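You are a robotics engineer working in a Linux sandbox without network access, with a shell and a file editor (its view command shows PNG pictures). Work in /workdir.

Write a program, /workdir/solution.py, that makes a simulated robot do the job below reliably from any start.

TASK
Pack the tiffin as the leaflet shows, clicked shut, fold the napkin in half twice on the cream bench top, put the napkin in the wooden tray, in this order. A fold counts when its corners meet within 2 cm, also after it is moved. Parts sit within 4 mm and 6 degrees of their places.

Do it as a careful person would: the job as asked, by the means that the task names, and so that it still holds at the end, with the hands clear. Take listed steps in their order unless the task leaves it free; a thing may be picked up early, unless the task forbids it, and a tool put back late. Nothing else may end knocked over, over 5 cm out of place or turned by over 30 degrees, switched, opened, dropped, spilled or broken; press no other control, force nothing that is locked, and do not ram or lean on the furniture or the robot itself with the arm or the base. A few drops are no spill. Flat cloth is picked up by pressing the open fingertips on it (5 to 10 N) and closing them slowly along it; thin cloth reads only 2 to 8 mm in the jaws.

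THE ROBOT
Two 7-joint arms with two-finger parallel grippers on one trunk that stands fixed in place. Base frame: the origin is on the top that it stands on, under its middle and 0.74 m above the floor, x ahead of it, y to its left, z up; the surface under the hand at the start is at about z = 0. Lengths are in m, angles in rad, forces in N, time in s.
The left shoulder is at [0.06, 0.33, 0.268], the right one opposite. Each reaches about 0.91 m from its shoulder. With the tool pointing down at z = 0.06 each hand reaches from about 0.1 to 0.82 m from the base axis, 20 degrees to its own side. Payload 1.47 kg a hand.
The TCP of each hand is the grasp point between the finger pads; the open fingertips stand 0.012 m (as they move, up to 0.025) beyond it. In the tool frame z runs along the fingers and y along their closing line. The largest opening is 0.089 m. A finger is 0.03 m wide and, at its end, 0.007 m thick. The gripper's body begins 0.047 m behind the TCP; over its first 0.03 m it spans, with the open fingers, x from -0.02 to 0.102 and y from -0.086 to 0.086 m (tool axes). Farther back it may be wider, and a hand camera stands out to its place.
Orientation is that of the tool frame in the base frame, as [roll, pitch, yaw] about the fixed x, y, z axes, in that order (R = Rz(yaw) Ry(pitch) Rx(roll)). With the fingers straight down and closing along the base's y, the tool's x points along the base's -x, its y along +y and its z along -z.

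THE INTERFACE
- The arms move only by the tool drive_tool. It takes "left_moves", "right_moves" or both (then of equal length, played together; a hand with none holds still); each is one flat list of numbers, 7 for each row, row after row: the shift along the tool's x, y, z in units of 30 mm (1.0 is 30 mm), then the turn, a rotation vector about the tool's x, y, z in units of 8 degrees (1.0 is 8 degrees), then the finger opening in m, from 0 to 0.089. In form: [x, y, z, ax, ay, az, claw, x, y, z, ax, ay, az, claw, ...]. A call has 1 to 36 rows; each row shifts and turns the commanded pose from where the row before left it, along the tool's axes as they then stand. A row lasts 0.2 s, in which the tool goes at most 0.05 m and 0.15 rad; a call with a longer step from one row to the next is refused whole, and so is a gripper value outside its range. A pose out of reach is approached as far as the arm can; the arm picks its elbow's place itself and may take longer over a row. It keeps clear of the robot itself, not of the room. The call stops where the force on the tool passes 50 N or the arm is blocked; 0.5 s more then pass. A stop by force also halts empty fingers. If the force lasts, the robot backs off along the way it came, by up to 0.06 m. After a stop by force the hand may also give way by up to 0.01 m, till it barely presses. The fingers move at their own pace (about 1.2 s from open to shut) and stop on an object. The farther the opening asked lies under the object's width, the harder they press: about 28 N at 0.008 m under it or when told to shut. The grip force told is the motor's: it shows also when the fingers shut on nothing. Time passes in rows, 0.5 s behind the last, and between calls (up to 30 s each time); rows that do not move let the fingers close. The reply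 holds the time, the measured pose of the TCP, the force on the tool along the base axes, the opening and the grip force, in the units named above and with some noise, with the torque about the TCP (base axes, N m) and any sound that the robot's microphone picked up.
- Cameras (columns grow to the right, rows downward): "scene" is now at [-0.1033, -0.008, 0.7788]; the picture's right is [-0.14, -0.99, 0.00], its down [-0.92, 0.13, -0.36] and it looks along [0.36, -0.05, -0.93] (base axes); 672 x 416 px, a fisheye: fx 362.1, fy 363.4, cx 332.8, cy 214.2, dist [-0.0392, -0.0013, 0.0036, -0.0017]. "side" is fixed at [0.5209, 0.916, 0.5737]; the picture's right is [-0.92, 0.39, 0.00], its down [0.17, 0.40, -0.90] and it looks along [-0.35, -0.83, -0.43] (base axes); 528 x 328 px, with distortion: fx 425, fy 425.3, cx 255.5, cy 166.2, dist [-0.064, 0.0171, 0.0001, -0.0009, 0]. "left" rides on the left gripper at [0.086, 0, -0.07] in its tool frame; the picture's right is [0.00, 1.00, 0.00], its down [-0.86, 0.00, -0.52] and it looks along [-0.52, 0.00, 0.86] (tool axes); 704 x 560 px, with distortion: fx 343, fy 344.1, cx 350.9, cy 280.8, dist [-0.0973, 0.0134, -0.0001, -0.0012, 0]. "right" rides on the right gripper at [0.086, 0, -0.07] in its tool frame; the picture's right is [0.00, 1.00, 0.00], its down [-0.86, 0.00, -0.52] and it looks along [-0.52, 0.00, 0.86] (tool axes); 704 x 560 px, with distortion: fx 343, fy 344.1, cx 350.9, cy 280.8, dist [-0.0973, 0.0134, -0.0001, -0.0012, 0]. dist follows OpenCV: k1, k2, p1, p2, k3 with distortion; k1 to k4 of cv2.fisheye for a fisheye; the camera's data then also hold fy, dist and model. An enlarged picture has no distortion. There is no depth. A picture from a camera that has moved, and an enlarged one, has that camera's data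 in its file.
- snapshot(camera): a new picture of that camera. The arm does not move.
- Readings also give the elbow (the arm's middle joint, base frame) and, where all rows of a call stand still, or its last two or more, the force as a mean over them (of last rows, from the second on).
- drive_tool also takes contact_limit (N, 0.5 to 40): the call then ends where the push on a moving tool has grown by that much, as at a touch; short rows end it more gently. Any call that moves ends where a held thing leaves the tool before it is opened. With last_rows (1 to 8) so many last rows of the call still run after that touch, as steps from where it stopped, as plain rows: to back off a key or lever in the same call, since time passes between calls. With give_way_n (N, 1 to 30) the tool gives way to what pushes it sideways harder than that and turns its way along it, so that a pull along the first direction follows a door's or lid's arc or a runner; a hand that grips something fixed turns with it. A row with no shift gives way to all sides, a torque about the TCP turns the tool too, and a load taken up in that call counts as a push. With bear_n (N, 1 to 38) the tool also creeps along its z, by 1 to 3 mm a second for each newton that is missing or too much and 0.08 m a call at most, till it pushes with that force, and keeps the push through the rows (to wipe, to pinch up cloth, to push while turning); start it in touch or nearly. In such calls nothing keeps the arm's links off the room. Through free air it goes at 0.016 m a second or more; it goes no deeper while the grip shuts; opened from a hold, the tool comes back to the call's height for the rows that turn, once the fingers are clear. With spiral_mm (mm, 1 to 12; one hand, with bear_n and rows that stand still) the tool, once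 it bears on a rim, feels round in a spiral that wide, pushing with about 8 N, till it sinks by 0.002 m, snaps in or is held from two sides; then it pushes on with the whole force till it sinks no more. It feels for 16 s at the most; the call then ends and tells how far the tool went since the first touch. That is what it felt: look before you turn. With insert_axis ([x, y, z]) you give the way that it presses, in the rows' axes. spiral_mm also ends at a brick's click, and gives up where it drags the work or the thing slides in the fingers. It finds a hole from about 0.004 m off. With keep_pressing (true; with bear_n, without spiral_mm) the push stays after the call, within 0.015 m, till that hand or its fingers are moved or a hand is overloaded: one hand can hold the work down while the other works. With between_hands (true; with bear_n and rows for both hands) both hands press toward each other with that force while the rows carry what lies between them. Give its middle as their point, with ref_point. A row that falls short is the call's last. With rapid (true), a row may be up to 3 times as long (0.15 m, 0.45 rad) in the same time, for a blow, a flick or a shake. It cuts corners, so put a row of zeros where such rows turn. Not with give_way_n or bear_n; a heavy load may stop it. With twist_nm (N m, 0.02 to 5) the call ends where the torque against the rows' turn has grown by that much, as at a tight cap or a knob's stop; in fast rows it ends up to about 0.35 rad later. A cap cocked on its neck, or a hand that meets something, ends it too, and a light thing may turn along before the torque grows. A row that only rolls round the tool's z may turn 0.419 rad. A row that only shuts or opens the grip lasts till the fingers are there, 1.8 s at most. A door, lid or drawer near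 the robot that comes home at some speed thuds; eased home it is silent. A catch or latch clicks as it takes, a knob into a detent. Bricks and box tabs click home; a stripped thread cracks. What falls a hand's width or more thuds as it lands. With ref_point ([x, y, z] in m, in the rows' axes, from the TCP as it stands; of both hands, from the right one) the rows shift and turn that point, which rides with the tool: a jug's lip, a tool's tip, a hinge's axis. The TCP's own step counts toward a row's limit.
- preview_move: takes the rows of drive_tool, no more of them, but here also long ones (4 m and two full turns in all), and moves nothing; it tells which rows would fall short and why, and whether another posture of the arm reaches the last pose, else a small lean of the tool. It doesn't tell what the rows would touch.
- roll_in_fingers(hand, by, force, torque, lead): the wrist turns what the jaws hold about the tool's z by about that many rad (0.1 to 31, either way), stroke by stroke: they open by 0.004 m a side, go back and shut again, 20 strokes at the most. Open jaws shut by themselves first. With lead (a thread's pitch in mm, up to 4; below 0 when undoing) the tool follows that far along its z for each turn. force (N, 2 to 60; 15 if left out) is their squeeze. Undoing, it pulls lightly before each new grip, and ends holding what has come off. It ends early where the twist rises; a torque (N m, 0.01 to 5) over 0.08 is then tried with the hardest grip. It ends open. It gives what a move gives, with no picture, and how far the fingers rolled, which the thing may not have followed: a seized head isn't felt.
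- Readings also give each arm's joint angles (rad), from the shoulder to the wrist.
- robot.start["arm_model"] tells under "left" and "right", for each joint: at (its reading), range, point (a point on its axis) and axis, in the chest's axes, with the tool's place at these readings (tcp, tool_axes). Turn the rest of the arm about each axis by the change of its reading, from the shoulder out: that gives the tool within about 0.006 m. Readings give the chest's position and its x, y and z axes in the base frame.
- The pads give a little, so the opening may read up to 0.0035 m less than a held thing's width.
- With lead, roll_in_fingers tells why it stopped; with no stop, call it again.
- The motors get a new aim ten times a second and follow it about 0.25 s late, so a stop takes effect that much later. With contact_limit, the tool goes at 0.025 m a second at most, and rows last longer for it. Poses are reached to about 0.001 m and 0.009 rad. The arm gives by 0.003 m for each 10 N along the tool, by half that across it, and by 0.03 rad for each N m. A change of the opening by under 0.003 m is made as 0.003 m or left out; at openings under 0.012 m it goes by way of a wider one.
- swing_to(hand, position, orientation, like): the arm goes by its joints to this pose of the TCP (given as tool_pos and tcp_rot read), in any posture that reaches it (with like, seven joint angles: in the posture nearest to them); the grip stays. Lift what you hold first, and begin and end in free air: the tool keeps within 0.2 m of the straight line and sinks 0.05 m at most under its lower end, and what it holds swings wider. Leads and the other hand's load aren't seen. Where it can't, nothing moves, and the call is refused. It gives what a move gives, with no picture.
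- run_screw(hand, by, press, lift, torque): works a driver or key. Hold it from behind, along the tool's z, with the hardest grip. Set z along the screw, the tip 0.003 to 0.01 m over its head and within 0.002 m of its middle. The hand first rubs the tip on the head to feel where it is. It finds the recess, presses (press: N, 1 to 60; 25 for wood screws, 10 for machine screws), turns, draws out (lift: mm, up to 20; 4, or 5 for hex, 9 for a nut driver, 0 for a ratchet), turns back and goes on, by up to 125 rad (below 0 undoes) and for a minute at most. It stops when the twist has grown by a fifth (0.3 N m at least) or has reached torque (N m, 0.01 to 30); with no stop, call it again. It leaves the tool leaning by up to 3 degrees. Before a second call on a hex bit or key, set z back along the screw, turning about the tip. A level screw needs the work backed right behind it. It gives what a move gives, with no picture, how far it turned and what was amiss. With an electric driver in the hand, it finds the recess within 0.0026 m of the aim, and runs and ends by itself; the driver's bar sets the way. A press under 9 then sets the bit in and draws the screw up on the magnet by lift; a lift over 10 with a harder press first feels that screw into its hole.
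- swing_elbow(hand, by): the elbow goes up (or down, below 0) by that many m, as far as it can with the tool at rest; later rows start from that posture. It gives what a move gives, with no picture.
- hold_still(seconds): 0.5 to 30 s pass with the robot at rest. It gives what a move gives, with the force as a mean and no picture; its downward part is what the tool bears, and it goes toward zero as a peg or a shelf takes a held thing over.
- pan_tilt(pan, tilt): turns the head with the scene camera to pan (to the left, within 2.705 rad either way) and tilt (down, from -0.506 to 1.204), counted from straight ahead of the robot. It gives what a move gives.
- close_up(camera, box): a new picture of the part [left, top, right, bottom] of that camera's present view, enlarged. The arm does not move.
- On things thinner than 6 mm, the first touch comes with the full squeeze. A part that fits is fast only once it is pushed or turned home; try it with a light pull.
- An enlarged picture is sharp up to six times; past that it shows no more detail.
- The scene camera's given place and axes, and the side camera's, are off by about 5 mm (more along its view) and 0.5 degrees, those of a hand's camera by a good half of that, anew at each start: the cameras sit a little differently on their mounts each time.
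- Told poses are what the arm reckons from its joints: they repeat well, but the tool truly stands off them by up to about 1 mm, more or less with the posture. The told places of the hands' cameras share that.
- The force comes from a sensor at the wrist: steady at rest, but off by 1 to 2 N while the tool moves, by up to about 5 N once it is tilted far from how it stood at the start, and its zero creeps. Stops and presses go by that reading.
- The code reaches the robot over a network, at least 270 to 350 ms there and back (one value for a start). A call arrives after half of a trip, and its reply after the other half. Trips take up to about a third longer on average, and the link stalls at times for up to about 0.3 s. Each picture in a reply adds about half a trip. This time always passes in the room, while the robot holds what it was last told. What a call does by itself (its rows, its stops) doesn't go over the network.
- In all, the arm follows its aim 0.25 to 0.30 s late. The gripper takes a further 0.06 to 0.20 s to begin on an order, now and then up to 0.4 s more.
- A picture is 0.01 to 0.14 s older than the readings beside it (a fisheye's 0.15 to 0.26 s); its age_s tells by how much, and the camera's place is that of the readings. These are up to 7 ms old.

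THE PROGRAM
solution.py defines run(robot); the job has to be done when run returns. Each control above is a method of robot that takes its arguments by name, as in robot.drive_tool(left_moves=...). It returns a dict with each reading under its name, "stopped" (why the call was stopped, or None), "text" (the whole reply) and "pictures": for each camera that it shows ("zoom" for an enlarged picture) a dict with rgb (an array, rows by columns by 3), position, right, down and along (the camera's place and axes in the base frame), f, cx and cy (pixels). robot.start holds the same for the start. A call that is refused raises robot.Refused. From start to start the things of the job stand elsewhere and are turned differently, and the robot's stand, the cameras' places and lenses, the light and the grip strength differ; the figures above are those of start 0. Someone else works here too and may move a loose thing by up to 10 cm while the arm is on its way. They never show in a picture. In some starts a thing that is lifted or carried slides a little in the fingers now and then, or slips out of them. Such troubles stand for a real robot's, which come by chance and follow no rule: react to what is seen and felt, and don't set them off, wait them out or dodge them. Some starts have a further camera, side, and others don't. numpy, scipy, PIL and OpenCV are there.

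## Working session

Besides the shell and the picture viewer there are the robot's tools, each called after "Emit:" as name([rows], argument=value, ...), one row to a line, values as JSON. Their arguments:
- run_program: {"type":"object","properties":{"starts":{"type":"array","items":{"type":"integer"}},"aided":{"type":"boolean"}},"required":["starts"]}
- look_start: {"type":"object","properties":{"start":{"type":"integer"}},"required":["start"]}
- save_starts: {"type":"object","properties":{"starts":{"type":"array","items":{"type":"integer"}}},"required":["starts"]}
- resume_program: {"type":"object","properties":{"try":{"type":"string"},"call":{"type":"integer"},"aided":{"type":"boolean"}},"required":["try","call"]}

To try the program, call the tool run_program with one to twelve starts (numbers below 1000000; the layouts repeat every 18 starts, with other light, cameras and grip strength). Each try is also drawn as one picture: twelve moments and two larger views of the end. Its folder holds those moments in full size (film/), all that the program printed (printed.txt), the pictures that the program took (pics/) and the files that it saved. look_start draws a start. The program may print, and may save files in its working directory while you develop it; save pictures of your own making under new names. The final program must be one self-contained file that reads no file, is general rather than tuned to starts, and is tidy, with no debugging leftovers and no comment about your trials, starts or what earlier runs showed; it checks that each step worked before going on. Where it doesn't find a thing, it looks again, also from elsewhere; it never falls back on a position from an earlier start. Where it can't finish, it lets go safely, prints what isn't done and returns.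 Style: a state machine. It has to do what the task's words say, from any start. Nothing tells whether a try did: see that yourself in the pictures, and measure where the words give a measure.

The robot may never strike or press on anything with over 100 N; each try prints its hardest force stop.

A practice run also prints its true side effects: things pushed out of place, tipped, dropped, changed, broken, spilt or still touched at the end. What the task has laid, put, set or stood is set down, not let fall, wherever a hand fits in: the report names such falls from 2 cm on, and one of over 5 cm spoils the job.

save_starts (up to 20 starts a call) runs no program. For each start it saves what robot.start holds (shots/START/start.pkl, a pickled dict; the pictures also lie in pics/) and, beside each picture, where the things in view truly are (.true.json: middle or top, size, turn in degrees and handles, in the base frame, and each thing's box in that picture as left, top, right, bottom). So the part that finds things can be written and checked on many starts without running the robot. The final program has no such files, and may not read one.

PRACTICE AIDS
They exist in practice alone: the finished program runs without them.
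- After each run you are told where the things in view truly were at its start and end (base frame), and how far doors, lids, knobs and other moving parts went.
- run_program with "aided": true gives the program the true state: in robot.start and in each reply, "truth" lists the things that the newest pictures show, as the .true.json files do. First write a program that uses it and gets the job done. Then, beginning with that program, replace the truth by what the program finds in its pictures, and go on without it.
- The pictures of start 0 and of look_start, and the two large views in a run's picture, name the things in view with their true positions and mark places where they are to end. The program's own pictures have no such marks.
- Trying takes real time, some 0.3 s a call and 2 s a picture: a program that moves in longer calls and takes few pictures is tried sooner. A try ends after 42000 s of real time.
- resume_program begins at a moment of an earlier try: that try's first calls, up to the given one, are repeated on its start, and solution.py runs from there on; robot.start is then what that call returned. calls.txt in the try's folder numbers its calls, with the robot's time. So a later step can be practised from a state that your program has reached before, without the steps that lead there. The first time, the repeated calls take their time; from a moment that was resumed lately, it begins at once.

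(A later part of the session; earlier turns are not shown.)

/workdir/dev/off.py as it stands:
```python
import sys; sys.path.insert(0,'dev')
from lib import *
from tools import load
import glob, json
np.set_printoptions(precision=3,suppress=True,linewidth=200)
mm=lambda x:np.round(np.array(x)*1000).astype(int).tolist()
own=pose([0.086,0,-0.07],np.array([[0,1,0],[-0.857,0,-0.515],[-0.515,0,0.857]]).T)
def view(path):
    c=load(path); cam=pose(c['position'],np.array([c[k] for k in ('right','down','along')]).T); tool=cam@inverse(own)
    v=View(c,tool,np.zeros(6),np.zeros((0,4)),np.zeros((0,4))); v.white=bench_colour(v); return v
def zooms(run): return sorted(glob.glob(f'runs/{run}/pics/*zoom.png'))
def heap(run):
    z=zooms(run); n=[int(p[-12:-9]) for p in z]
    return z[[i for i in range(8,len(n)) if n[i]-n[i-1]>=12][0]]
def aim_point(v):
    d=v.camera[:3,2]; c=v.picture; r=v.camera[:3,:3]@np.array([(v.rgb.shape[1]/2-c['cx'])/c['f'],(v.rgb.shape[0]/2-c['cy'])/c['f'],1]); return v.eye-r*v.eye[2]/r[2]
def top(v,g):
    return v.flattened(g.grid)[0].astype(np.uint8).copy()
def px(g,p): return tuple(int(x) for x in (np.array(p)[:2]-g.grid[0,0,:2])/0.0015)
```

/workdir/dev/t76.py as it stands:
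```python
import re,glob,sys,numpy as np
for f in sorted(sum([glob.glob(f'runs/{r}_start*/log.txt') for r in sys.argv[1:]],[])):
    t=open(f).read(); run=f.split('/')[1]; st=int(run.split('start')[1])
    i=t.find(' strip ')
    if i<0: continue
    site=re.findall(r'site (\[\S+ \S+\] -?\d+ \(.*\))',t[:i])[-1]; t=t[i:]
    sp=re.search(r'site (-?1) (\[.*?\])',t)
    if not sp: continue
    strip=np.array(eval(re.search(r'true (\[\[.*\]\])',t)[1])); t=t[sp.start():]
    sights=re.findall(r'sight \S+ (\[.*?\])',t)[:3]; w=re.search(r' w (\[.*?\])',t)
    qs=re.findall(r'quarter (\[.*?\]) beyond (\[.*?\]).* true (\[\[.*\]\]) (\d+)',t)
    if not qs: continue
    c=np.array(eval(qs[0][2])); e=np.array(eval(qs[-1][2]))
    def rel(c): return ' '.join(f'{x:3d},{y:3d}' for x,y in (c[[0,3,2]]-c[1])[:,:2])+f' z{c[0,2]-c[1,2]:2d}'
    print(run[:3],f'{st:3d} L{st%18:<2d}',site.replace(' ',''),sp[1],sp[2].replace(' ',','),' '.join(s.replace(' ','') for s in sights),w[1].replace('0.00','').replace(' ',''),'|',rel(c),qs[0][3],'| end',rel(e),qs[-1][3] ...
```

Emit:
run_program(starts=[90,91,92,93,94,95,96,97,99,101,103,107], aided=true)

```text
start 90: the program ran to its end; ended at 1113 s after 541 calls; force stops 0; side effects: none; picture: runs/130_start90/film.png
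truly, at the start (base frame, m): tiffin carrier middle [0.337, -0.1, 0.077], turned -47.0 degrees; yellow tin middle [0.459, 0.267, 0.029], turned -85.0 degrees; green tin middle [0.467, 0.115, 0.029], turned -90.0 degrees; red tin middle [0.35, 0.235, 0.029], turned -90.0 degrees; pickle pot middle [0.26, 0.272, 0.022], turned -90.0 degrees; steel cover middle [0.35, 0.115, 0.022], turned -90.0 degrees; tiffin spoon middle [0.209, 0.27, 0.066], turned -90.0 degrees; salt pot middle [0.26, 0.208, 0.027], turned -90.0 degrees; pickle lid middle [0.26, 0.145, 0.016], turned 90.0 degrees; carrying handle middle [0.113, 0.155, 0.007], turned -118.0 degrees; salt lid middle [0.26, 0.077, 0.016], turned 90.0 degrees; napkin middle [0.356, -0.279, 0.014], its own corners [[0.338, -0.331, 0.001], [0.257, -0.278, 0.03], [0.316, -0.133, 0.001], [0.498, -0.3, 0.0]], 40% lying open; cream bench top top [0.332, -0.175, 0.0], turned 90.0 degrees; napkin tray top [0.311, -0.555, 0.005], turned -101.0 degrees; leaflet middle [0.589, -0.278, 0.133], turned -95.0 degrees; yellow chopping board middle [0.352, 0.175, 0.023], turned -90.0 degrees
truly, at the end (base frame, m): tiffin carrier middle [0.411, 0.236, 0.086], turned -180.0 degrees; yellow tin middle [0.42, 0.214, 0.034], turned 141.0 degrees; green tin middle [0.42, 0.215, 0.07], turned 133.0 degrees; red tin middle [0.421, 0.215, 0.106], turned 133.0 degrees; pickle pot middle [0.422, 0.215, 0.103], turned 135.0 degrees; steel cover middle [0.422, 0.215, 0.135], turned 135.0 degrees; tiffin spoon middle [0.353, 0.213, 0.066], turned -90.0 degrees; salt pot middle [0.421, 0.294, 0.031], turned 120.0 degrees; pickle lid middle [0.422, 0.215, 0.112], turned -45.0 degrees; carrying handle middle [0.422, 0.214, 0.173], turned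 0.0 degrees; salt lid middle [0.421, 0.294, 0.046], turned -45.0 degrees; napkin middle [0.317, -0.558, 0.008], its own corners [[0.258, -0.478, 0.015], [0.256, -0.477, 0.006], [0.257, -0.473, 0.007], [0.258, -0.472, 0.012]], 26% lying open; cream bench top top [0.332, -0.175, 0.0], turned 90.0 degrees; napkin tray top [0.311, -0.555, 0.005], turned -101.0 degrees
pack: the fingers met something on the way to the handle
pack: the fingers met something on the way to the handle
pack: the fingers met something on the way to the handle
pack: the fingers met something on the way to the handle
Done.

start 91: the program ran to its end; ended at 1055 s after 497 calls; force stops 0; side effects: none; picture: runs/130_start91/film.png
truly, at the start (base frame, m): tiffin carrier middle [0.271, 0.029, 0.077], turned -91.0 degrees; yellow tin middle [0.462, 0.327, 0.029], turned -92.0 degrees; green tin middle [0.457, 0.207, 0.029], turned -92.0 degrees; red tin middle [0.345, 0.332, 0.029], turned -92.0 degrees; pickle pot middle [0.256, 0.372, 0.022], turned -92.0 degrees; steel cover middle [0.336, 0.185, 0.022], turned 90.0 degrees; tiffin spoon middle [0.205, 0.372, 0.066], turned -92.0 degrees; salt pot middle [0.254, 0.308, 0.027], turned -92.0 degrees; pickle lid middle [0.251, 0.246, 0.016], turned 88.0 degrees; carrying handle middle [0.156, 0.197, 0.014], turned 128.0 degrees; salt lid middle [0.249, 0.178, 0.016], turned 88.0 degrees; napkin middle [0.356, -0.179, 0.014], its own corners [[0.338, -0.231, 0.001], [0.256, -0.178, 0.03], [0.315, -0.033, 0.001], [0.506, -0.215, 0.003]], 41% lying open; cream bench top top [0.332, -0.075, 0.0], turned 90.0 degrees; napkin tray top [0.317, -0.454, 0.005], turned -84.0 degrees; yellow chopping board middle [0.344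, 0.272, 0.023], turned -92.0 degrees; leaflet middle [0.603, -0.175, 0.133], turned -87.0 degrees
truly, at the end (base frame, m): tiffin carrier middle [0.403, 0.332, 0.086], turned 177.0 degrees; yellow tin middle [0.414, 0.31, 0.034], turned 175.0 degrees; green tin middle [0.414, 0.309, 0.07], turned 175.0 degrees; red tin middle [0.414, 0.309, 0.106], turned 175.0 degrees; pickle pot middle [0.413, 0.308, 0.103], turned -170.0 degrees; steel cover middle [0.415, 0.309, 0.135], turned -2.0 degrees; tiffin spoon middle [0.344, 0.314, 0.066], turned -93.0 degrees; salt pot middle [0.416, 0.387, 0.031], turned 100.0 degrees; pickle lid middle [0.413, 0.308, 0.112], turned -5.0 degrees; carrying handle middle [0.413, 0.309, 0.173], turned -2.0 degrees; salt lid middle [0.416, 0.387, 0.046], turned -19.0 degrees; napkin middle [0.316, -0.454, 0.008], its own corners [[0.236, -0.39, 0.013], [0.239, -0.39, 0.006], [0.239, -0.385, 0.006], [0.237, -0.385, 0.007]], 25% lying open; cream bench top top [0.332, -0.075, 0.0], turned 90.0 degrees; napkin tray top [0.317, -0.454, 0.005], turned -84.0 degrees
Done.

start 92: the program ran to its end; ended at 1133 s after 536 calls; force stops 0; side effects: none; picture: runs/130_start92/film.png
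truly, at the start (base frame, m): tiffin carrier middle [0.328, 0.181, 0.077], turned -31.0 degrees; yellow tin middle [0.467, 0.535, 0.029], turned -90.0 degrees; green tin middle [0.467, 0.415, 0.029], turned -90.0 degrees; red tin middle [0.35, 0.535, 0.029], turned -90.0 degrees; pickle pot middle [0.26, 0.572, 0.022], turned -90.0 degrees; steel cover middle [0.35, 0.415, 0.022], turned -90.0 degrees; tiffin spoon middle [0.209, 0.57, 0.066], turned -90.0 degrees; salt pot middle [0.26, 0.508, 0.027], turned -90.0 degrees; pickle lid middle [0.26, 0.445, 0.016], turned 90.0 degrees; carrying handle middle [0.17, 0.498, 0.015], turned 160.0 degrees; salt lid middle [0.26, 0.377, 0.016], turned 90.0 degrees; napkin middle [0.355, 0.018, 0.015], its own corners [[0.338, -0.031, 0.001], [0.257, 0.022, 0.03], [0.317, 0.166, 0.009], [0.483, -0.006, 0.001]], 41% lying open; cream bench top top [0.332, 0.125, 0.0], turned 90.0 degrees; napkin tray top [0.319, -0.227, 0.005], turned -88.0 degrees; leaflet middle [0.598, 0.008, 0.133], turned -87.0 degrees; red tape gun middle [0.241, 0.939, 0.029], turned 10.0 degrees
truly, at the end (base frame, m): tiffin carrier middle [0.412, 0.538, 0.086], turned 179.0 degrees; yellow tin middle [0.422, 0.515, 0.034], turned 121.0 degrees; green tin middle [0.421, 0.516, 0.07], turned 118.0 degrees; red tin middle [0.422, 0.515, 0.106], turned 120.0 degrees; pickle pot middle [0.421, 0.514, 0.103], turned 120.0 degrees; steel cover middle [0.422, 0.516, 0.135], turned 120.0 degrees; tiffin spoon middle [0.353, 0.518, 0.066], turned -91.0 degrees; salt pot middle [0.422, 0.595, 0.031], turned 89.0 degrees; pickle lid middle [0.421, 0.514, 0.112], turned -45.0 degrees; carrying handle middle [0.422, 0.516, 0.173], turned 0.0 degrees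; salt lid middle [0.422, 0.595, 0.046], turned -106.0 degrees; napkin middle [0.317, -0.227, 0.008], its own corners [[0.241, -0.162, 0.016], [0.243, -0.159, 0.006], [0.241, -0.157, 0.007], [0.244, -0.157, 0.01]], 26% lying open; cream bench top top [0.332, 0.125, 0.0], turned 90.0 degrees; napkin tray top [0.319, -0.227, 0.005], turned -88.0 degrees
pack: the yellow tin is no longer where it was
Done.

start 93: the program ran to its end; ended at 1124 s after 537 calls; force stops 0; side effects: none; picture: runs/130_start93/film.png
truly, at the start (base frame, m): tiffin carrier middle [0.334, 0.198, 0.077], turned -71.0 degrees; yellow tin middle [0.467, 0.535, 0.029], turned -90.0 degrees; green tin middle [0.467, 0.415, 0.029], turned -90.0 degrees; red tin middle [0.35, 0.535, 0.029], turned -90.0 degrees; pickle pot middle [0.26, 0.572, 0.022], turned -90.0 degrees; steel cover middle [0.35, 0.415, 0.022], turned -90.0 degrees; tiffin spoon middle [0.209, 0.57, 0.066], turned -90.0 degrees; salt pot middle [0.26, 0.508, 0.027], turned -90.0 degrees; pickle lid middle [0.26, 0.445, 0.016], turned 90.0 degrees; carrying handle middle [0.138, 0.514, 0.007], turned -94.0 degrees; salt lid middle [0.26, 0.377, 0.016], turned 90.0 degrees; napkin middle [0.355, 0.02, 0.015], its own corners [[0.338, -0.031, 0.001], [0.256, 0.022, 0.03], [0.313, 0.161, 0.019], [0.499, -0.002, 0.0]], 39% lying open; cream bench top top [0.332, 0.125, 0.0], turned 90.0 degrees; napkin tray top [0.329, -0.225, 0.005], turned -90.0 degrees; leaflet middle [0.591, 0.012, 0.133], turned -92.0 degrees; red tape gun middle [0.241, 0.939, 0.029], turned 10.0 degrees
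truly, at the end (base frame, m): tiffin carrier middle [0.41, 0.537, 0.086], turned 180.0 degrees; yellow tin middle [0.419, 0.514, 0.034], turned 165.0 degrees; green tin middle [0.42, 0.515, 0.07], turned 164.0 degrees; red tin middle [0.421, 0.515, 0.106], turned 164.0 degrees; pickle pot middle [0.42, 0.515, 0.103], turned 165.0 degrees; steel cover middle [0.422, 0.516, 0.135], turned 165.0 degrees; tiffin spoon middle [0.351, 0.517, 0.066], turned -90.0 degrees; salt pot middle [0.42, 0.594, 0.031], turned 73.0 degrees; pickle lid middle [0.42, 0.515, 0.112], turned -15.0 degrees; carrying handle middle [0.421, 0.516, 0.173], turned 0.0 degrees; salt lid middle [0.42, 0.594, 0.046], turned 180.0 degrees; napkin middle [0.328, -0.224, 0.008], its own corners [[0.254, -0.157, 0.011], [0.255, -0.155, 0.006], [0.25, -0.154, 0.007], [0.253, -0.152, 0.01]], 26% lying open; cream bench top top [0.332, 0.125, 0.0], turned 90.0 degrees; napkin tray top [0.329, -0.225, 0.005], turned -90.0 degrees
pack: the salt pot is no longer where it was
Done.

start 94: the program ran to its end; ended at 1172 s after 551 calls; force stops 0; side effects: none; picture: runs/130_start94/film.png
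truly, at the start (base frame, m): tiffin carrier middle [0.328, 0.012, 0.077], turned 55.0 degrees; yellow tin middle [0.467, 0.335, 0.029], turned -90.0 degrees; green tin middle [0.467, 0.215, 0.029], turned -90.0 degrees; red tin middle [0.35, 0.335, 0.029], turned -90.0 degrees; pickle pot middle [0.26, 0.372, 0.022], turned -90.0 degrees; steel cover middle [0.35, 0.215, 0.022], turned -90.0 degrees; tiffin spoon middle [0.209, 0.37, 0.066], turned -90.0 degrees; salt pot middle [0.26, 0.308, 0.027], turned -90.0 degrees; pickle lid middle [0.26, 0.245, 0.016], turned 90.0 degrees; carrying handle middle [0.113, 0.197, 0.007], turned -28.0 degrees; salt lid middle [0.26, 0.177, 0.016], turned 90.0 degrees; napkin middle [0.356, -0.179, 0.015], its own corners [[0.338, -0.231, 0.001], [0.256, -0.178, 0.03], [0.315, -0.034, 0.006], [0.497, -0.199, 0.0]], 40% lying open; cream bench top top [0.332, -0.075, 0.0], turned 90.0 degrees; napkin tray top [0.312, -0.454, 0.005], turned -92.0 degrees; yellow chopping board middle [0.352, 0.275, 0.023], turned -90.0 degrees; leaflet middle [0.592, -0.15, 0.133], turned -95.0 degrees
truly, at the end (base frame, m): tiffin carrier middle [0.412, 0.336, 0.086], turned -179.0 degrees; yellow tin middle [0.422, 0.313, 0.034], turned 31.0 degrees; green tin middle [0.423, 0.314, 0.07], turned 30.0 degrees; red tin middle [0.424, 0.315, 0.106], turned 34.0 degrees; pickle pot middle [0.424, 0.314, 0.102], turned 35.0 degrees; steel cover middle [0.424, 0.314, 0.135], turned 16.0 degrees; tiffin spoon middle [0.354, 0.314, 0.066], turned -89.0 degrees; salt pot middle [0.423, 0.392, 0.031], turned 16.0 degrees; pickle lid middle [0.424, 0.314, 0.112], turned -149.0 degrees; carrying handle middle [0.423, 0.314, 0.173], turned -180.0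 degrees; salt lid middle [0.423, 0.392, 0.046], turned 166.0 degrees; napkin middle [0.309, -0.451, 0.008], its own corners [[0.237, -0.386, 0.013], [0.238, -0.38, 0.006], [0.236, -0.375, 0.007], [0.238, -0.376, 0.011]], 27% lying open; cream bench top top [0.332, -0.075, 0.0], turned 90.0 degrees; napkin tray top [0.312, -0.454, 0.005], turned -92.0 degrees
pack: it slipped out of the fingers
pack: the arm cannot bring the handle there
Done.

start 95: the program ran to its end; ended at 379 s after 168 calls; force stops 0; side effects: none; picture: runs/130_start95/film.png
truly, at the start (base frame, m): tiffin carrier middle [0.271, 0.188, 0.077], turned -104.0 degrees; yellow tin middle [0.459, 0.515, 0.029], turned -94.0 degrees; green tin middle [0.451, 0.395, 0.029], turned -94.0 degrees; red tin middle [0.343, 0.523, 0.029], turned -94.0 degrees; pickle pot middle [0.255, 0.566, 0.022], turned -94.0 degrees; steel cover middle [0.334, 0.403, 0.022], turned -94.0 degrees; tiffin spoon middle [0.204, 0.568, 0.066], turned -94.0 degrees; salt pot middle [0.251, 0.502, 0.027], turned -94.0 degrees; pickle lid middle [0.246, 0.44, 0.016], turned 86.0 degrees; carrying handle middle [0.153, 0.507, 0.014], turned 143.0 degrees; salt lid middle [0.242, 0.372, 0.016], turned 86.0 degrees; napkin middle [0.356, 0.021, 0.014], its own corners [[0.338, -0.031, 0.001], [0.256, 0.022, 0.03], [0.314, 0.165, 0.01], [0.506, -0.016, 0.003]], 42% lying open; cream bench top top [0.332, 0.125, 0.0], turned 90.0 degrees; napkin tray top [0.326, -0.224, 0.005], turned -88.0 degrees; leaflet middle [0.615, 0.078, 0.133], turned -91.0 degrees; red tape gun middle [0.241, 0.939, 0.029], turned 10.0 degrees
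truly, at the end (base frame, m): tiffin carrier middle [0.247, 0.219, 0.077], turned -104.0 degrees; yellow tin middle [0.272, 0.225, 0.025], turned -96.0 degrees; green tin middle [0.271, 0.224, 0.061], turned -95.0 degrees; red tin middle [0.272, 0.223, 0.097], turned -95.0 degrees; pickle pot middle [0.255, 0.566, 0.022], turned -94.0 degrees; steel cover middle [0.334, 0.403, 0.022], turned -94.0 degrees; tiffin spoon middle [0.204, 0.568, 0.066], turned -94.0 degrees; salt pot middle [0.251, 0.502, 0.027], turned -94.0 degrees; pickle lid middle [0.246, 0.44, 0.016], turned 86.0 degrees; carrying handle middle [0.153, 0.507, 0.014], turned 143.0 degrees; salt lid middle [0.242, 0.372, 0.016], turned 86.0 degrees; napkin middle [0.356, 0.021, 0.014], its own corners [[0.338, -0.031, 0.001], [0.256, 0.022, 0.03], [0.313, 0.166, 0.001], [0.506, -0.016, 0.003]], 42% lying open; cream bench top top [0.332, 0.125, 0.0], turned 90.0 degrees; napkin tray top [0.326, -0.224, 0.005], turned -88.0 degrees
pack: the hands find no way to move the salt pot
pack: the hands find no way to move the salt pot
pack: the hands find no way to move the salt pot
pack: the hands find no way to move the salt pot
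pack: the hands find no way to move the salt pot
pack: the hands find no way to move the salt pot
pack: the hands find no way to move the salt pot
Not done: packing the tiffin, folding the napkin, putting the napkin in the tray

start 96: the program ran to its end; ended at 672 s after 342 calls; force stops 0; side effects: none; picture: runs/130_start96/film.png
truly, at the start (base frame, m): tiffin carrier middle [0.325, -0.078, 0.077], turned 115.0 degrees; yellow tin middle [0.459, 0.233, 0.029], turned -90.0 degrees; green tin middle [0.458, 0.113, 0.029], turned -90.0 degrees; red tin middle [0.342, 0.266, 0.029], turned 176.0 degrees; pickle pot middle [0.252, 0.271, 0.022], turned -90.0 degrees; steel cover middle [0.341, 0.114, 0.022], turned -90.0 degrees; tiffin spoon middle [0.201, 0.27, 0.066], turned -90.0 degrees; salt pot middle [0.224, 0.213, 0.027], turned 171.0 degrees; pickle lid middle [0.252, 0.144, 0.016], turned 90.0 degrees; carrying handle middle [0.146, 0.168, 0.007], turned 102.0 degrees; salt lid middle [0.251, 0.076, 0.016], turned 90.0 degrees; napkin middle [0.355, -0.281, 0.014], its own corners [[0.338, -0.331, 0.001], [0.257, -0.277, 0.03], [0.315, -0.147, 0.022], [0.478, -0.305, 0.001]], 39% lying open; cream bench top top [0.332, -0.175, 0.0], turned 90.0 degrees; napkin tray top [0.26, -0.611, 0.005], turned -93.0 degrees; leaflet middle [0.577, -0.263, 0.133], turned -92.0 degrees; yellow chopping board middle [0.344, 0.174, 0.023], turned -90.0 degrees
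truly, at the end (base frame, m): tiffin carrier middle [0.316, -0.038, 0.077], turned 115.0 degrees; yellow tin middle [0.302, -0.057, 0.025], turned -95.0 degrees; green tin middle [0.303, -0.056, 0.061], turned -92.0 degrees; red tin middle [0.302, -0.057, 0.097], turned 167.0 degrees; pickle pot middle [0.301, -0.057, 0.094], turned -95.0 degrees; steel cover middle [0.301, -0.057, 0.126], turned -95.0 degrees; tiffin spoon middle [0.201, 0.27, 0.066], turned -90.0 degrees; salt pot middle [0.373, -0.024, 0.022], turned -165.0 degrees; pickle lid middle [0.301, -0.057, 0.103], turned 85.0 degrees; carrying handle middle [0.251, 0.026, 0.021], turned -169.0 degrees; salt lid middle [0.373, -0.024, 0.037], turned 85.0 degrees; napkin middle [0.355, -0.281, 0.014], its own corners [[0.338, -0.331, 0.001], [0.257, -0.277, 0.03], [0.314, -0.135, 0.001], [0.478, -0.305, 0.001]], 40% lying open; cream bench top top [0.332, -0.175, 0.0], turned 90.0 degrees; napkin tray top [0.26, -0.611, 0.005], turned -93.0 degrees
pack: the red tin is no longer where it was
pack: it slipped out of the fingers
pack: the hands find no way to move the handle
pack: the hands find no way to move the handle
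pack: the hands find no way to move the handle
pack: the hands find no way to move the handle
pack: the hands find no way to move the handle
pack: the hands find no way to move the handle
Not done: packing the tiffin, folding the napkin, putting the napkin in the tray

start 97: the program ran to its end; ended at 1176 s after 531 calls; force stops 0; side effects: none; picture: runs/130_start97/film.png
truly, at the start (base frame, m): tiffin carrier middle [0.37, 0.217, 0.077], turned 174.0 degrees; yellow tin middle [0.467, 0.535, 0.029], turned -90.0 degrees; green tin middle [0.466, 0.392, 0.029], turned 170.0 degrees; red tin middle [0.35, 0.535, 0.029], turned -90.0 degrees; pickle pot middle [0.26, 0.572, 0.022], turned -90.0 degrees; steel cover middle [0.35, 0.415, 0.022], turned -90.0 degrees; tiffin spoon middle [0.209, 0.57, 0.066], turned -90.0 degrees; salt pot middle [0.26, 0.508, 0.027], turned -90.0 degrees; pickle lid middle [0.26, 0.445, 0.016], turned 90.0 degrees; carrying handle middle [0.105, 0.463, 0.007], turned -61.0 degrees; salt lid middle [0.236, 0.345, 0.014], turned 68.0 degrees; napkin middle [0.356, 0.021, 0.014], its own corners [[0.338, -0.031, 0.001], [0.256, 0.022, 0.03], [0.315, 0.167, 0.002], [0.502, -0.007, 0.0]], 41% lying open; cream bench top top [0.332, 0.125, 0.0], turned 90.0 degrees; napkin tray top [0.332, -0.259, 0.005], turned -90.0 degrees; leaflet middle [0.598, 0.064, 0.133], turned -93.0 degrees; red tape gun middle [0.241, 0.939, 0.029], turned 10.0 degrees
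truly, at the end (base frame, m): tiffin carrier middle [0.408, 0.537, 0.086], turned -179.0 degrees; yellow tin middle [0.421, 0.515, 0.034], turned -59.0 degrees; green tin middle [0.421, 0.516, 0.07], turned -160.0 degrees; red tin middle [0.421, 0.517, 0.106], turned -44.0 degrees; pickle pot middle [0.422, 0.517, 0.103], turned -44.0 degrees; steel cover middle [0.421, 0.515, 0.135], turned -45.0 degrees; tiffin spoon middle [0.35, 0.513, 0.066], turned -89.0 degrees; salt pot middle [0.418, 0.594, 0.031], turned -71.0 degrees; pickle lid middle [0.422, 0.517, 0.112], turned 136.0 degrees; carrying handle middle [0.42, 0.515, 0.173], turned -179.0 degrees; salt lid middle [0.418, 0.594, 0.046], turned 118.0 degrees; napkin middle [0.33, -0.257, 0.008], its own corners [[0.256, -0.188, 0.014], [0.263, -0.185, 0.006], [0.26, -0.181, 0.007], [0.257, -0.183, 0.012]], 26% lying open; cream bench top top [0.332, 0.125, 0.0], turned 90.0 degrees; napkin tray top [0.332, -0.259, 0.005], turned -90.0 degrees
first_fold: it slipped out of the fingers
Done.

start 99: the program ran to its end; ended at 1179 s after 555 calls; force stops 0; side effects: none; picture: runs/130_start99/film.png
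truly, at the start (base frame, m): tiffin carrier middle [0.364, 0.214, 0.077], turned -26.0 degrees; yellow tin middle [0.469, 0.535, 0.029], turned -92.0 degrees; green tin middle [0.466, 0.415, 0.029], turned -92.0 degrees; red tin middle [0.341, 0.537, 0.029], turned 170.0 degrees; pickle pot middle [0.264, 0.578, 0.022], turned -92.0 degrees; steel cover middle [0.347, 0.408, 0.022], turned -96.0 degrees; tiffin spoon middle [0.213, 0.578, 0.066], turned -92.0 degrees; salt pot middle [0.262, 0.514, 0.027], turned -92.0 degrees; pickle lid middle [0.249, 0.455, 0.016], turned -157.0 degrees; carrying handle middle [0.094, 0.494, 0.007], turned -125.0 degrees; salt lid middle [0.257, 0.383, 0.016], turned 88.0 degrees; napkin middle [0.355, 0.021, 0.014], its own corners [[0.338, -0.031, 0.001], [0.256, 0.022, 0.03], [0.311, 0.161, 0.015], [0.498, 0.0, 0.0]], 40% lying open; cream bench top top [0.332, 0.125, 0.0], turned 90.0 degrees; napkin tray top [0.308, -0.254, 0.005], turned -102.0 degrees; leaflet middle [0.586, 0.005, 0.133], turned -89.0 degrees; wooden tray middle [0.308, -0.254, 0.011], turned -102.0 degrees
truly, at the end (base frame, m): tiffin carrier middle [0.41, 0.537, 0.086], turned 179.0 degrees; yellow tin middle [0.42, 0.513, 0.034], turned 118.0 degrees; green tin middle [0.42, 0.513, 0.07], turned 119.0 degrees; red tin middle [0.421, 0.514, 0.106], turned 20.0 degrees; pickle pot middle [0.421, 0.514, 0.102], turned 117.0 degrees; steel cover middle [0.422, 0.515, 0.135], turned 110.0 degrees; tiffin spoon middle [0.351, 0.518, 0.066], turned -91.0 degrees; salt pot middle [0.421, 0.592, 0.031], turned 101.0 degrees; pickle lid middle [0.421, 0.514, 0.112], turned 21.0 degrees; carrying handle middle [0.42, 0.515, 0.173], turned -2.0 degrees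; salt lid middle [0.421, 0.592, 0.046], turned -138.0 degrees; napkin middle [0.309, -0.257, 0.007], its own corners [[0.252, -0.178, 0.015], [0.251, -0.17, 0.006], [0.252, -0.17, 0.006], [0.253, -0.169, 0.01]], 26% lying open; cream bench top top [0.332, 0.125, 0.0], turned 90.0 degrees; napkin tray top [0.308, -0.254, 0.005], turned -102.0 degrees
pack: it slipped out of the fingers
Done.

start 101: the program ran to its end; ended at 1079 s after 523 calls; force stops 0; side effects: none; picture: runs/130_start101/film.png
truly, at the start (base frame, m): tiffin carrier middle [0.324, 0.013, 0.077], turned -7.0 degrees; yellow tin middle [0.467, 0.335, 0.029], turned -90.0 degrees; green tin middle [0.467, 0.215, 0.029], turned -90.0 degrees; red tin middle [0.35, 0.335, 0.029], turned -90.0 degrees; pickle pot middle [0.268, 0.374, 0.022], turned -116.0 degrees; steel cover middle [0.35, 0.215, 0.022], turned -90.0 degrees; tiffin spoon middle [0.209, 0.37, 0.066], turned -90.0 degrees; salt pot middle [0.26, 0.308, 0.027], turned -90.0 degrees; pickle lid middle [0.26, 0.245, 0.016], turned 90.0 degrees; carrying handle middle [0.147, 0.217, 0.013], turned 21.0 degrees; salt lid middle [0.26, 0.177, 0.016], turned 90.0 degrees; napkin middle [0.357, -0.18, 0.014], its own corners [[0.338, -0.231, 0.001], [0.256, -0.178, 0.03], [0.318, -0.038, 0.02], [0.508, -0.217, 0.003]], 42% lying open; cream bench top top [0.332, -0.075, 0.0], turned 90.0 degrees; napkin tray top [0.308, -0.456, 0.005], turned -82.0 degrees; yellow chopping board middle [0.352, 0.275, 0.023], turned -90.0 degrees; yellow t-shirt middle [0.63, 0.38, 0.032], its own corners (two of the hem, then the upper outer ends) [[0.551, 0.375, 0.001], [0.623, 0.383, 0.001], [0.679, 0.281, 0.001],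 [0.575, 0.456, 0.001]], the middle of its top edge [0.714, 0.357, 0.005], 21% lying open
truly, at the end (base frame, m): tiffin carrier middle [0.411, 0.336, 0.086], turned 180.0 degrees; yellow tin middle [0.421, 0.314, 0.034], turned 105.0 degrees; green tin middle [0.421, 0.316, 0.07], turned 105.0 degrees; red tin middle [0.422, 0.317, 0.106], turned 105.0 degrees; pickle pot middle [0.421, 0.316, 0.103], turned 78.0 degrees; steel cover middle [0.422, 0.316, 0.135], turned 105.0 degrees; tiffin spoon middle [0.353, 0.315, 0.066], turned -90.0 degrees; salt pot middle [0.421, 0.393, 0.031], turned 50.0 degrees; pickle lid middle [0.421, 0.316, 0.112], turned -90.0 degrees; carrying handle middle [0.422, 0.315, 0.173], turned 180.0 degrees; salt lid middle [0.421, 0.393, 0.046], turned -76.0 degrees; napkin middle [0.304, -0.455, 0.008], its own corners [[0.225, -0.394, 0.015], [0.221, -0.399, 0.006], [0.219, -0.393, 0.006], [0.221, -0.389, 0.009]], 26% lying open; cream bench top top [0.332, -0.075, 0.0], turned 90.0 degrees; napkin tray top [0.308, -0.456, 0.005], turned -82.0 degrees
Done.

start 103: the program ran to its end; ended at 1200 s after 538 calls; force stops 0; side effects: none; picture: runs/130_start103/film.png
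truly, at the start (base frame, m): tiffin carrier middle [0.367, 0.217, 0.077], turned 0.0 degrees; yellow tin middle [0.464, 0.558, 0.029], turned 98.0 degrees; green tin middle [0.467, 0.415, 0.029], turned -90.0 degrees; red tin middle [0.35, 0.535, 0.029], turned -90.0 degrees; pickle pot middle [0.26, 0.572, 0.022], turned -90.0 degrees; steel cover middle [0.35, 0.415, 0.022], turned -90.0 degrees; tiffin spoon middle [0.209, 0.57, 0.066], turned -90.0 degrees; salt pot middle [0.26, 0.508, 0.027], turned -90.0 degrees; pickle lid middle [0.26, 0.445, 0.016], turned 90.0 degrees; carrying handle middle [0.14, 0.552, 0.007], turned 66.0 degrees; salt lid middle [0.26, 0.377, 0.016], turned 90.0 degrees; napkin middle [0.355, 0.021, 0.014], its own corners [[0.338, -0.031, 0.001], [0.256, 0.022, 0.03], [0.316, 0.165, 0.001], [0.506, -0.015, 0.002]], 41% lying open; cream bench top top [0.332, 0.125, 0.0], turned 90.0 degrees; napkin tray top [0.316, -0.258, 0.005], turned -91.0 degrees; leaflet middle [0.601, 0.049, 0.133], turned -88.0 degrees; red tape gun middle [0.241, 0.939, 0.029], turned 10.0 degrees
truly, at the end (base frame, m): tiffin carrier middle [0.411, 0.537, 0.086], turned -179.0 degrees; yellow tin middle [0.423, 0.515, 0.034], turned -110.0 degrees; green tin middle [0.423, 0.516, 0.07], turned 65.0 degrees; red tin middle [0.423, 0.515, 0.106], turned 41.0 degrees; pickle pot middle [0.423, 0.515, 0.103], turned 61.0 degrees; steel cover middle [0.422, 0.515, 0.135], turned 57.0 degrees; tiffin spoon middle [0.353, 0.516, 0.066], turned -89.0 degrees; salt pot middle [0.422, 0.592, 0.031], turned 56.0 degrees; pickle lid middle [0.423, 0.515, 0.112], turned -120.0 degrees; carrying handle middle [0.422, 0.515, 0.173], turned 180.0 degrees; salt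 lid middle [0.422, 0.592, 0.046], turned -134.0 degrees; napkin middle [0.316, -0.259, 0.008], its own corners [[0.244, -0.189, 0.011], [0.246, -0.189, 0.006], [0.243, -0.184, 0.007], [0.244, -0.181, 0.011]], 26% lying open; cream bench top top [0.332, 0.125, 0.0], turned 90.0 degrees; napkin tray top [0.316, -0.258, 0.005], turned -91.0 degrees
uncover: the carrier is no longer where it was
Done.

start 107: the program ran to its end; ended at 553 s after 285 calls; force stops 0; side effects: none; picture: runs/130_start107/film.png
truly, at the start (base frame, m): tiffin carrier middle [0.309, 0.25, 0.077], turned -102.0 degrees; yellow tin middle [0.417, 0.585, 0.029], turned -90.0 degrees; green tin middle [0.417, 0.465, 0.029], turned -90.0 degrees; red tin middle [0.307, 0.613, 0.029], turned 103.0 degrees; pickle pot middle [0.21, 0.622, 0.022], turned -90.0 degrees; steel cover middle [0.307, 0.505, 0.022], turned -91.0 degrees; tiffin spoon middle [0.159, 0.62, 0.066], turned -90.0 degrees; salt pot middle [0.206, 0.509, 0.027], turned -4.0 degrees; pickle lid middle [0.295, 0.403, 0.016], turned 152.0 degrees; carrying handle middle [0.098, 0.454, 0.012], turned -44.0 degrees; salt lid middle [0.21, 0.427, 0.016], turned 90.0 degrees; napkin middle [0.306, 0.07, 0.015], its own corners [[0.288, 0.019, 0.001], [0.206, 0.072, 0.03], [0.262, 0.203, 0.031], [0.458, 0.036, 0.003]], 39% lying open; cream bench top top [0.282, 0.175, 0.0], turned 90.0 degrees; napkin tray top [0.264, -0.183, 0.005], turned -85.0 degrees; leaflet middle [0.555, 0.062, 0.133], turned -91.0 degrees; wooden tray middle [0.264, -0.183, 0.011], turned -85.0 degrees
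truly, at the end (base frame, m): tiffin carrier middle [0.31, 0.297, 0.077], turned -99.0 degrees; yellow tin middle [0.333, 0.305, 0.025], turned -86.0 degrees; green tin middle [0.335, 0.305, 0.061], turned -82.0 degrees; red tin middle [0.334, 0.305, 0.097], turned 113.0 degrees; pickle pot middle [0.336, 0.306, 0.094], turned -84.0 degrees; steel cover middle [0.307, 0.505, 0.022], turned -91.0 degrees; tiffin spoon middle [0.159, 0.62, 0.066], turned -90.0 degrees; salt pot middle [0.256, 0.317, 0.022], turned -43.0 degrees; pickle lid middle [0.295, 0.403, 0.016], turned 152.0 degrees; carrying handle middle [0.098, 0.454, 0.012], turned -44.0 degrees; salt lid middle [0.209, 0.422, 0.016], turned 90.0 degrees; napkin middle [0.306, 0.07, 0.014], its own corners [[0.288, 0.019, 0.001], [0.206, 0.072, 0.03], [0.262, 0.214, 0.001], [0.458, 0.036, 0.003]], 41% lying open; cream bench top top [0.282, 0.175, 0.0], turned 90.0 degrees; napkin tray top [0.264, -0.183, 0.005], turned -85.0 degrees
pack: the arm cannot bring the salt lid there
pack: the arm cannot bring the salt lid there
pack: the arm cannot bring the salt lid there
pack: the arm cannot bring the salt lid there
pack: the arm cannot bring the salt lid there
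pack: the arm cannot bring the salt lid there
pack: the arm cannot bring the salt lid there
Not done: packing the tiffin, folding the napkin, putting the napkin in the tray
```

```bash
cd /workdir; grep -H "STOPPED\|REFUSED" runs/130_*/log.txt | cut -c1-260; echo; sed -n 1,14p runs/130_start95/log.txt | cut -c1-160; echo; grep -n -A22 "PACKED pickle pot" runs/130_start107/log.txt | cut -c1-160; echo; grep -A32 "PACKED cover" runs/130_start96/log.txt | cut -c1-160; cat dev/t71.py
```

```text
runs/130_start94/log.txt:STOPPED 157 drive_tool stopped in row 6 (left hand): the held thing left the tool; the commanded pose is now the measured one [([272, 293, 80], [1.0, -0.0, 0.0]), ([420, -335, 560], [0.0, 0.0, 0.0])]
runs/130_start96/log.txt:STOPPED 301 drive_tool stopped in row 13 (left hand): the held thing left the tool; the commanded pose is now the measured one [([319, 77, 130], [-0.0, 0.0, 0.0]), ([420, -334, 560], [0.0, 0.0, -0.0])]
runs/130_start97/log.txt:STOPPED 406 drive_tool stopped in row 3 (left hand): the held thing left the tool; the commanded pose is now the measured one [([326, 62, 88], [0.0, -0.0, -1.0]), ([420, -335, 560], [1.0, 0.0, 0.0])]
runs/130_start99/log.txt:STOPPED 271 drive_tool stopped in row 4 (left hand): the held thing left the tool; the commanded pose is now the measured one [([347, 391, 134], [0.0, 0.0, -0.0]), ([420, -335, 560], [-0.0, 0.0, 0.0])]

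0 STATE survey call 0
10 survey [0.35, 0.83, 0.53]
10 carrier 0.43
10 STATE uncover call 7
29 carrier 0.61
34 carrier 0.42
44 draw left [-25, 30, 0] 0 20
54 check ([0, -2], 0.4) 0.51
60 grip 0.0101
67 carrier 0.68
72 carrier 0.62
84 STATE calibrate call 32
97 mount [-3, -1] [-4, 1, 5, 0, 1, 14] [0.71, 0.68, 0.71]
119 mount [4, 0] [3, 2, -1, 3, 2, 14] [0.73, 0.73, 0.71]

98:352 PACKED pickle pot
99-352 STATE pack call 176
100-352 plan left 0 [-0.9 -0.5 -0.   2.8 -3.  -0.7  2.1]
101-363 confirm salt lid [-1, -1, -1] (0.83, 1.0)
102-364 confirm salt lid [-1, -1, -1] (0.83, 1.0)
103-371 grip 0.0416 [-0.6  0.2  0.7] [0.2 0.5 0.6]
104-372 SETBACK pack the arm cannot bring the salt lid there
105-386 STATE pack call 193
106-386 plan left 0 [-0.9 -0.5 -0.   2.8 -3.  -0.7  2.1]
107-390 confirm salt lid [0, -1, -1] (0.81, 1.0)
108-392 confirm salt lid [0, -1, -1] (0.83, 1.0)
109-398 grip 0.0416 [-0.6  0.   0.7] [-0.1  0.   0.2]
110-399 SETBACK pack the arm cannot bring the salt lid there
111-413 STATE pack call 208
112-413 plan left 0 [-0.9 -0.5 -0.   2.8 -3.  -0.7  2.1]
113-417 confirm salt lid [-1, -1, -1] (0.8, 1.0)
114-419 confirm salt lid [-1, -1, -1] (0.83, 1.0)
115-425 grip 0.0416 [0.3 0.3 0.3] [-0.1  0.3  0.1]
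116-426 SETBACK pack the arm cannot bring the salt lid there
117-440 STATE pack call 223
118-440 plan left 0 [-0.9 -0.5 -0.   2.8 -3.  -0.7  2.1]
119-444 confirm salt lid [0, -1, -1] (0.8, 1.0)
120-445 confirm salt lid [0, -1, -1] (0.8, 1.0)

570 PACKED cover
570 STATE pack call 290
570 plan left -80 [ 1.1 -0.3 -0.   2.7  0.1  1.  -0.4]
578 confirm handle [-3, 1, -1] (0.86, 1.0)
580 confirm handle [-3, 1, 0] (0.9, 1.0)
587 grip 0.012 [-0.3  0.2  0.2] [-0.7  0.   0.3]
588 carry True 43
588 skim 35 [0, 10, 40, 70, 90, 90, 90, 90, 80, 70, 70, 70, 50, 20]
STOPPED 301 drive_tool stopped in row 13 (left hand): the held thing left the tool; the commanded pose is now the measured one [([319, 77, 130], [-0.0, 0.0, 0.0
592 SETBACK pack it slipped out of the fingers
598 STATE pack call 305
606 refit board [0, 0, 0] 0.9
606 find handle [-1, -2, -6] (0.68, 1.0)
606 SETBACK pack the hands find no way to move the handle
606 STATE pack call 311
618 refit board [0, 0, 0] 0.9
618 find handle [-1, 0, -5] (0.7, 1.0)
618 SETBACK pack the hands find no way to move the handle
618 STATE pack call 317
630 refit board [0, 0, 0] 0.9
630 find handle [-2, -2, -7] (0.71, 1.0)
630 SETBACK pack the hands find no way to move the handle
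630 STATE pack call 323
642 refit board [0, 0, 0] 0.9
642 find handle [-1, 0, -4] (0.68, 1.0)
642 SETBACK pack the hands find no way to move the handle
642 STATE pack call 329
654 refit board [0, 0, 0] 0.9
654 find handle [-1, 0, -4] (0.67, 1.0)
654 SETBACK pack the hands find no way to move the handle
654 STATE pack call 335
667 refit board [0, 0, 0] 0.9
667 find handle [-1, -2, -7] (0.69, 1.0)
import sys; sys.path.insert(0,'dev')
from off import *
import pickle
def state(run,n):
    d=pickle.load(open(f'runs/{run}/st_{n}.pkl','rb'))
    class R: start=pickle.load(open(f'shots/{int(run.split("start")[1])%18}/start.pkl','rb'))
    m=Mover(R); e=Eyes(m); k=Scout(m,e); p=Packer(m,e,k); m.room.__dict__.update(d['room']); k.carrier,k.places,k.seated=d['carrier'],d['places'],d['seated']; p.note=k.note=m.note=print
    return d,m,e,k,p
if __name__=='__main__':
  for run,n,pics in (('126_start58',12,('013','015')),('126_start67',38,('035','038'))):
    d,m,e,k,p=state(run,n)
    print(run,mm(place_of(k.carrier)),yaw_of(k.carrier)/DEG)
    mid=place_of(k.carrier)
    for q,reach in zip(pics,(0.17,0.03)):
        v=view(f'runs/{run}/pics/{q}_zoom.png')
        low,high=mid-reach-0.07,mid+reach+0.07
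        c=find_circles(v,low,high,0.006,[0.058,0.045,0.0405],25)
        print(q,[(mm(x[:2]),mm(m.room.free_top(x,['carrier']))) for x in c[:6]])
        s,me=find_carrier([v],m.room,k.outline,0,low,high); print(mm(place_of(s.pose)),yaw_of(s.pose)/DEG,me)
        gs=[Sighting(k.outline,upright(m.room.on_ground(c[0]),y),STANDING) for y in np.arange(0,360,5)*DEG]
        print(np.round([g.scan([v],0.006,0.002) for g in gs],2))
        mid=place_of(s.pose)
```

```bash
cd /workdir && grep -A60 "PACKED cover" runs/130_start90/log.txt | cut -c1-150 | grep -v push; echo; grep -A62 "PACKED cover" runs/130_start94/log.txt | cut -c1-150 | grep -v push | head -50; python3 dev/t76.py 130
```

```text
460 PACKED cover
460 STATE pack call 251
460 plan left -113 [ 1.6 -0.4  0.1  2.9 -0.3  1.2 -0.2]
466 confirm handle [2, -1, 0] (0.9, 1.0)
468 confirm handle [2, -1, 0] (0.85, 1.0)
472 met [0, 0, -13] [0.7 0.2 0. ] [-43, 22, 6]
472 SETBACK pack the fingers met something on the way to the handle
478 STATE pack call 264
478 plan left -113 [ 1.5 -0.5  0.1  2.9 -0.3  1.2 -0.2]
482 confirm handle [2, -2, 1] (0.92, 1.0)
484 confirm handle [2, -2, 0] (0.83, 1.0)
488 met [-1, 0, -12] [0.3 0.2 0. ] [-43, 22, 6]
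488 SETBACK pack the fingers met something on the way to the handle
494 STATE pack call 276
494 plan left -113 [ 1.6 -0.5  0.1  2.9 -0.3  1.2 -0.2]
498 confirm handle [1, -2, 1] (0.91, 1.0)
500 confirm handle [1, -2, 0] (0.86, 1.0)
504 met [0, 0, -13] [0.8 0.8 0.1] [-43, 22, 6]
504 SETBACK pack the fingers met something on the way to the handle
511 STATE pack call 288
511 plan left -113 [ 1.5 -0.4  0.1  2.9 -0.3  1.2 -0.2]
514 confirm handle [2, -2, 1] (0.92, 1.0)
516 confirm handle [2, -2, 0] (0.86, 1.0)
520 met [-1, 0, -12] [ 0.5 -0.1  0.1] [-43, 22, 6]
520 SETBACK pack the fingers met something on the way to the handle
526 STATE pack call 300
526 plan left -118 [ 1.3 -0.5  0.   2.9  3.  -0.7  2.5]
536 confirm handle [2, 0, 1] (0.93, 1.0)
538 confirm handle [2, -1, 1] (0.87, 1.0)
545 grip 0.0119 [-0.   0.2  0.7] [0.9 0.2 0.2]
546 carry True 3
546 skim 35 [0, 0, 0, 10, 40, 40, 40, 40, 10, 0, 0, 0, 0, 0, 0, 0, 0, 8, 8]
551 held [ 1.5 -1.1  0.2] [-0.   0.5 -0.5] 0.93
556 down [1, -1, 3]
571 refit board [0, 1, 0] 0.9
571 find handle [-2, -3, 0] (0.81, 0.91)
571 plan left 29 [-0.4  0.   0.6  2.4  0.1  0.8  0.6]
578 confirm handle [-2, -2, 0] (0.86, 1.0)
580 confirm handle [-2, -2, 1] (0.87, 1.0)
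587 grip 0.0795 [0.6 0.2 1. ] [0.4 0.9 1.5]
590 carry False 18
594 held [-0.6 -0.4 -1.1] [0.2 0.  0. ] 0.81
598 down [1, 1, 0]
614 refit board [0, 0, -1] 0.9
614 find handle [2, -2, -2] (0.81, 1.0)
614 plan left -61 [ 0.5 -0.1  0.   2.4 -0.   0.8 -0.5]
622 confirm handle [1, -1, -2] (0.97, 0.82)
624 confirm handle [0, -1, -3] (0.94, 0.73)
630 grip 0.0096 [0.  0.3 0. ] [0.7 0.2 0.6]
631 carry True 16
631 skim 35 [0, 0, 0, 20, 50, 80, 110, 120, 120, 130, 143, 143]
637 check ([1, -2], -0.1) 0.71
637 held [ 0.1 -0.8 -0.3] [ 0.3  1.2 -0.3] 0.84
641 hover [-0.3  0.1 14. ]
644 touch [0.2 0.2 1.7] [0.8 0.1 1.7] heard: snap
655 check ([2, -2], -0.1) 0.6
655 seat handle [0, 0, -3] (0.93, 0.79) ([1, 0, 0], 0) true [0, -1, 22] 0
655 PACKED handle

563 PACKED cover
563 STATE pack call 299
563 plan left -24 [ 1.  -0.5  0.   2.8 -0.   1.1  0.6]
570 confirm handle [0, 3, 1] (0.87, 1.0)
572 confirm handle [0, 3, 1] (0.84, 1.0)
579 grip 0.012 [ 0.5 -0.2  2.9] [0.6 3.  6.7]
580 carry True 39
580 skim 35 [0, 0, 0, 0, 0, 0, 0, 0, 0, 0, 0, 0, 0, 0, 7, 7]
585 held [-0.6  1.2  0.2] [-0.1 -0.4  0.4] 0.56
589 down [1, 0, 4]
602 refit board [0, 0, 0] 0.87
602 find handle [-4, 1, -2] (0.79, 1.0)
602 plan left -30 [ 0.9  0.1 -0.6  2.3  0.   0.9 -0.2]
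610 confirm handle [-4, 1, 0] (0.8, 1.0)
612 confirm handle [-4, 1, 0] (0.77, 1.0)
620 grip 0.08 [ 0.1 -0.8  1.7] [ 0.  -1.8  3.2]
622 SETBACK pack the arm cannot bring the handle there
635 STATE pack call 336
635 plan left -30 [ 0.9  0.1 -0.6  2.3  0.   0.9 -0.2]
639 confirm handle [-3, 2, 0] (0.75, 1.0)
641 confirm handle [-3, 2, 1] (0.73, 1.0)
649 grip 0.0796 [0.6 0.1 1. ] [0.3 0.  3.1]
651 carry False 17
655 held [-1.2  0.4 -0.3] [-1.3 -0.2 -0.2] 0.78
659 down [0, 0, 1]
672 refit board [0, 0, 0] 0.86
672 find handle [-1, 0, -4] (0.77, 0.95)
672 plan left 31 [ 0.3 -0.1  0.   2.4 -0.   0.8  0.8]
678 confirm handle [-2, 0, -3] (0.91, 1.0)
680 confirm handle [-2, -1, -3] (0.86, 1.0)
687 grip 0.0096 [-0.1  0.1  0. ] [-0.1 -0.3  2.3]
688 carry True 15
688 skim 35 [0, 10, 40, 70, 100, 130, 140, 140, 140, 140, 140, 143, 143]
694 check ([0, 1], -0.2) 0.59
694 held [-0.2  2.5 -0.6] [-0.  -0.2 -0.2] 0.81
699 hover [ 0.1 -0.4 14.4]
701 touch [ 0.6 -0.3  0.9] [0.2 0.1 1.5] heard: snap
716 check ([0, 1], -0.1) 0.51
716 seat handle [-2, 0, -3] (0.92, 1.0) ([-1, 0, 0], 0) true [0, -1, 22] 0
716 PACKED handle
716 STATE park call 386
716 site [420, 316, 7] -180
716 plan left -111 [ 0.9 -0.3  0.   2.3  0.   1.2 -1.1]
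723 confirm carrier [-1, 2, -4] (0.92, 1.0)
725 confirm carrier [-1, 2, -4] (0.9, 1.0)
732 grip 0.0096 [ 1.  -0.2  0.4] [ 2.7 -1.   1.2]
734 carry True 58
734 skim 172 [0, 0, 0, 0, 0, 0, 0, 0, 0, 0, 0, 0, 0, 0, 0, 0, 2, 2]
738 held [-2.4  0.2  0.3] [-1.7  0.5 -0.1] 0.71
742 down [0, -1, 3]
130 101 L11 [305,-235]-90(-1,-1) 1 [0.2,0.2] [0,-4] [0,-2] [-8,5] [36,6] | -14,  3 -18, -2  -9, -3 z11 18 | end  -4,  5 -10,  2  -6, -1 z 9 11
130 103 L13 [290,-82]-100(-1,-1) 1 [0.2,0.2] [-3,-4] [1,0] [-10,4] [37,3] |  -4, -3 -12, -6  -6, -7 z 5 14 | end   0, -2  -8, -2  -5, -3 z 5 10
130  90 L0  [305,-222]-90(-1,-1) 1 [0.2,0.2] [0,-4] [2,-3] [-6,0] [36,26] |  -4,  2 -10,  0  -8, -1 z 9 12 | end   1,  2  -5,  1  -4,  0 z 9 9
130  91 L1  [305,-266]-90(-1,-1) 1 [0.2,0.2] [2,-4] [0,-2] [-6,-1] [0.01,32] |  -8,  0  -8, -3  -9,  1 z 7 11 | end   0, -2  -5, -1  -5,  1 z 7 9
130  92 L2  [305,-64]-90(-1,-1) 1 [0.2,0.2] [1,-6] [1,-2] [-7,4] [4,31] |  -4, -3  -8,  1  -6, -3 z10 11 | end   3, -3  -2,  1  -2, -2 z10 11
130  93 L3  [305,-67]-90(-1,-1) 1 [0.2,0.2] [-1,-3] [0,-2] [-3,-2] [29,36] |  -3, -1  -7, -3  -3, -7 z 4 8 | end   2, -1  -3, -2  -1, -5 z 5 6
130  94 L4  [290,-178]-90(-1,-1) 1 [0.2,0.2] [3,-2] [0,-2] [-8,2] [36,32] |  -1, -3  -8, -1  -6, -2 z 7 9 | end   6, -1  -4,  0  -5, -2 z 7 13
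130  97 L7  [275,-84]-100(-1,-1) 1 [0.2,0.2] [-1,-1] [0,-2] [-6,2] [4,32] |  -3, -8  -7, -9  -6, -4 z 9 12 | end   3, -7  -2, -6  -4, -3 z 8 11
130  99 L9  [290,-65]-90(-1,-1) 1 [0.2,0.2] [-2,-3] [0,-2] [0,3] [35,81] |   1, -1  -7, -4  -5, -4 z 9 12 | end   8,  2  -1,  1   0,  0 z 9 12
```

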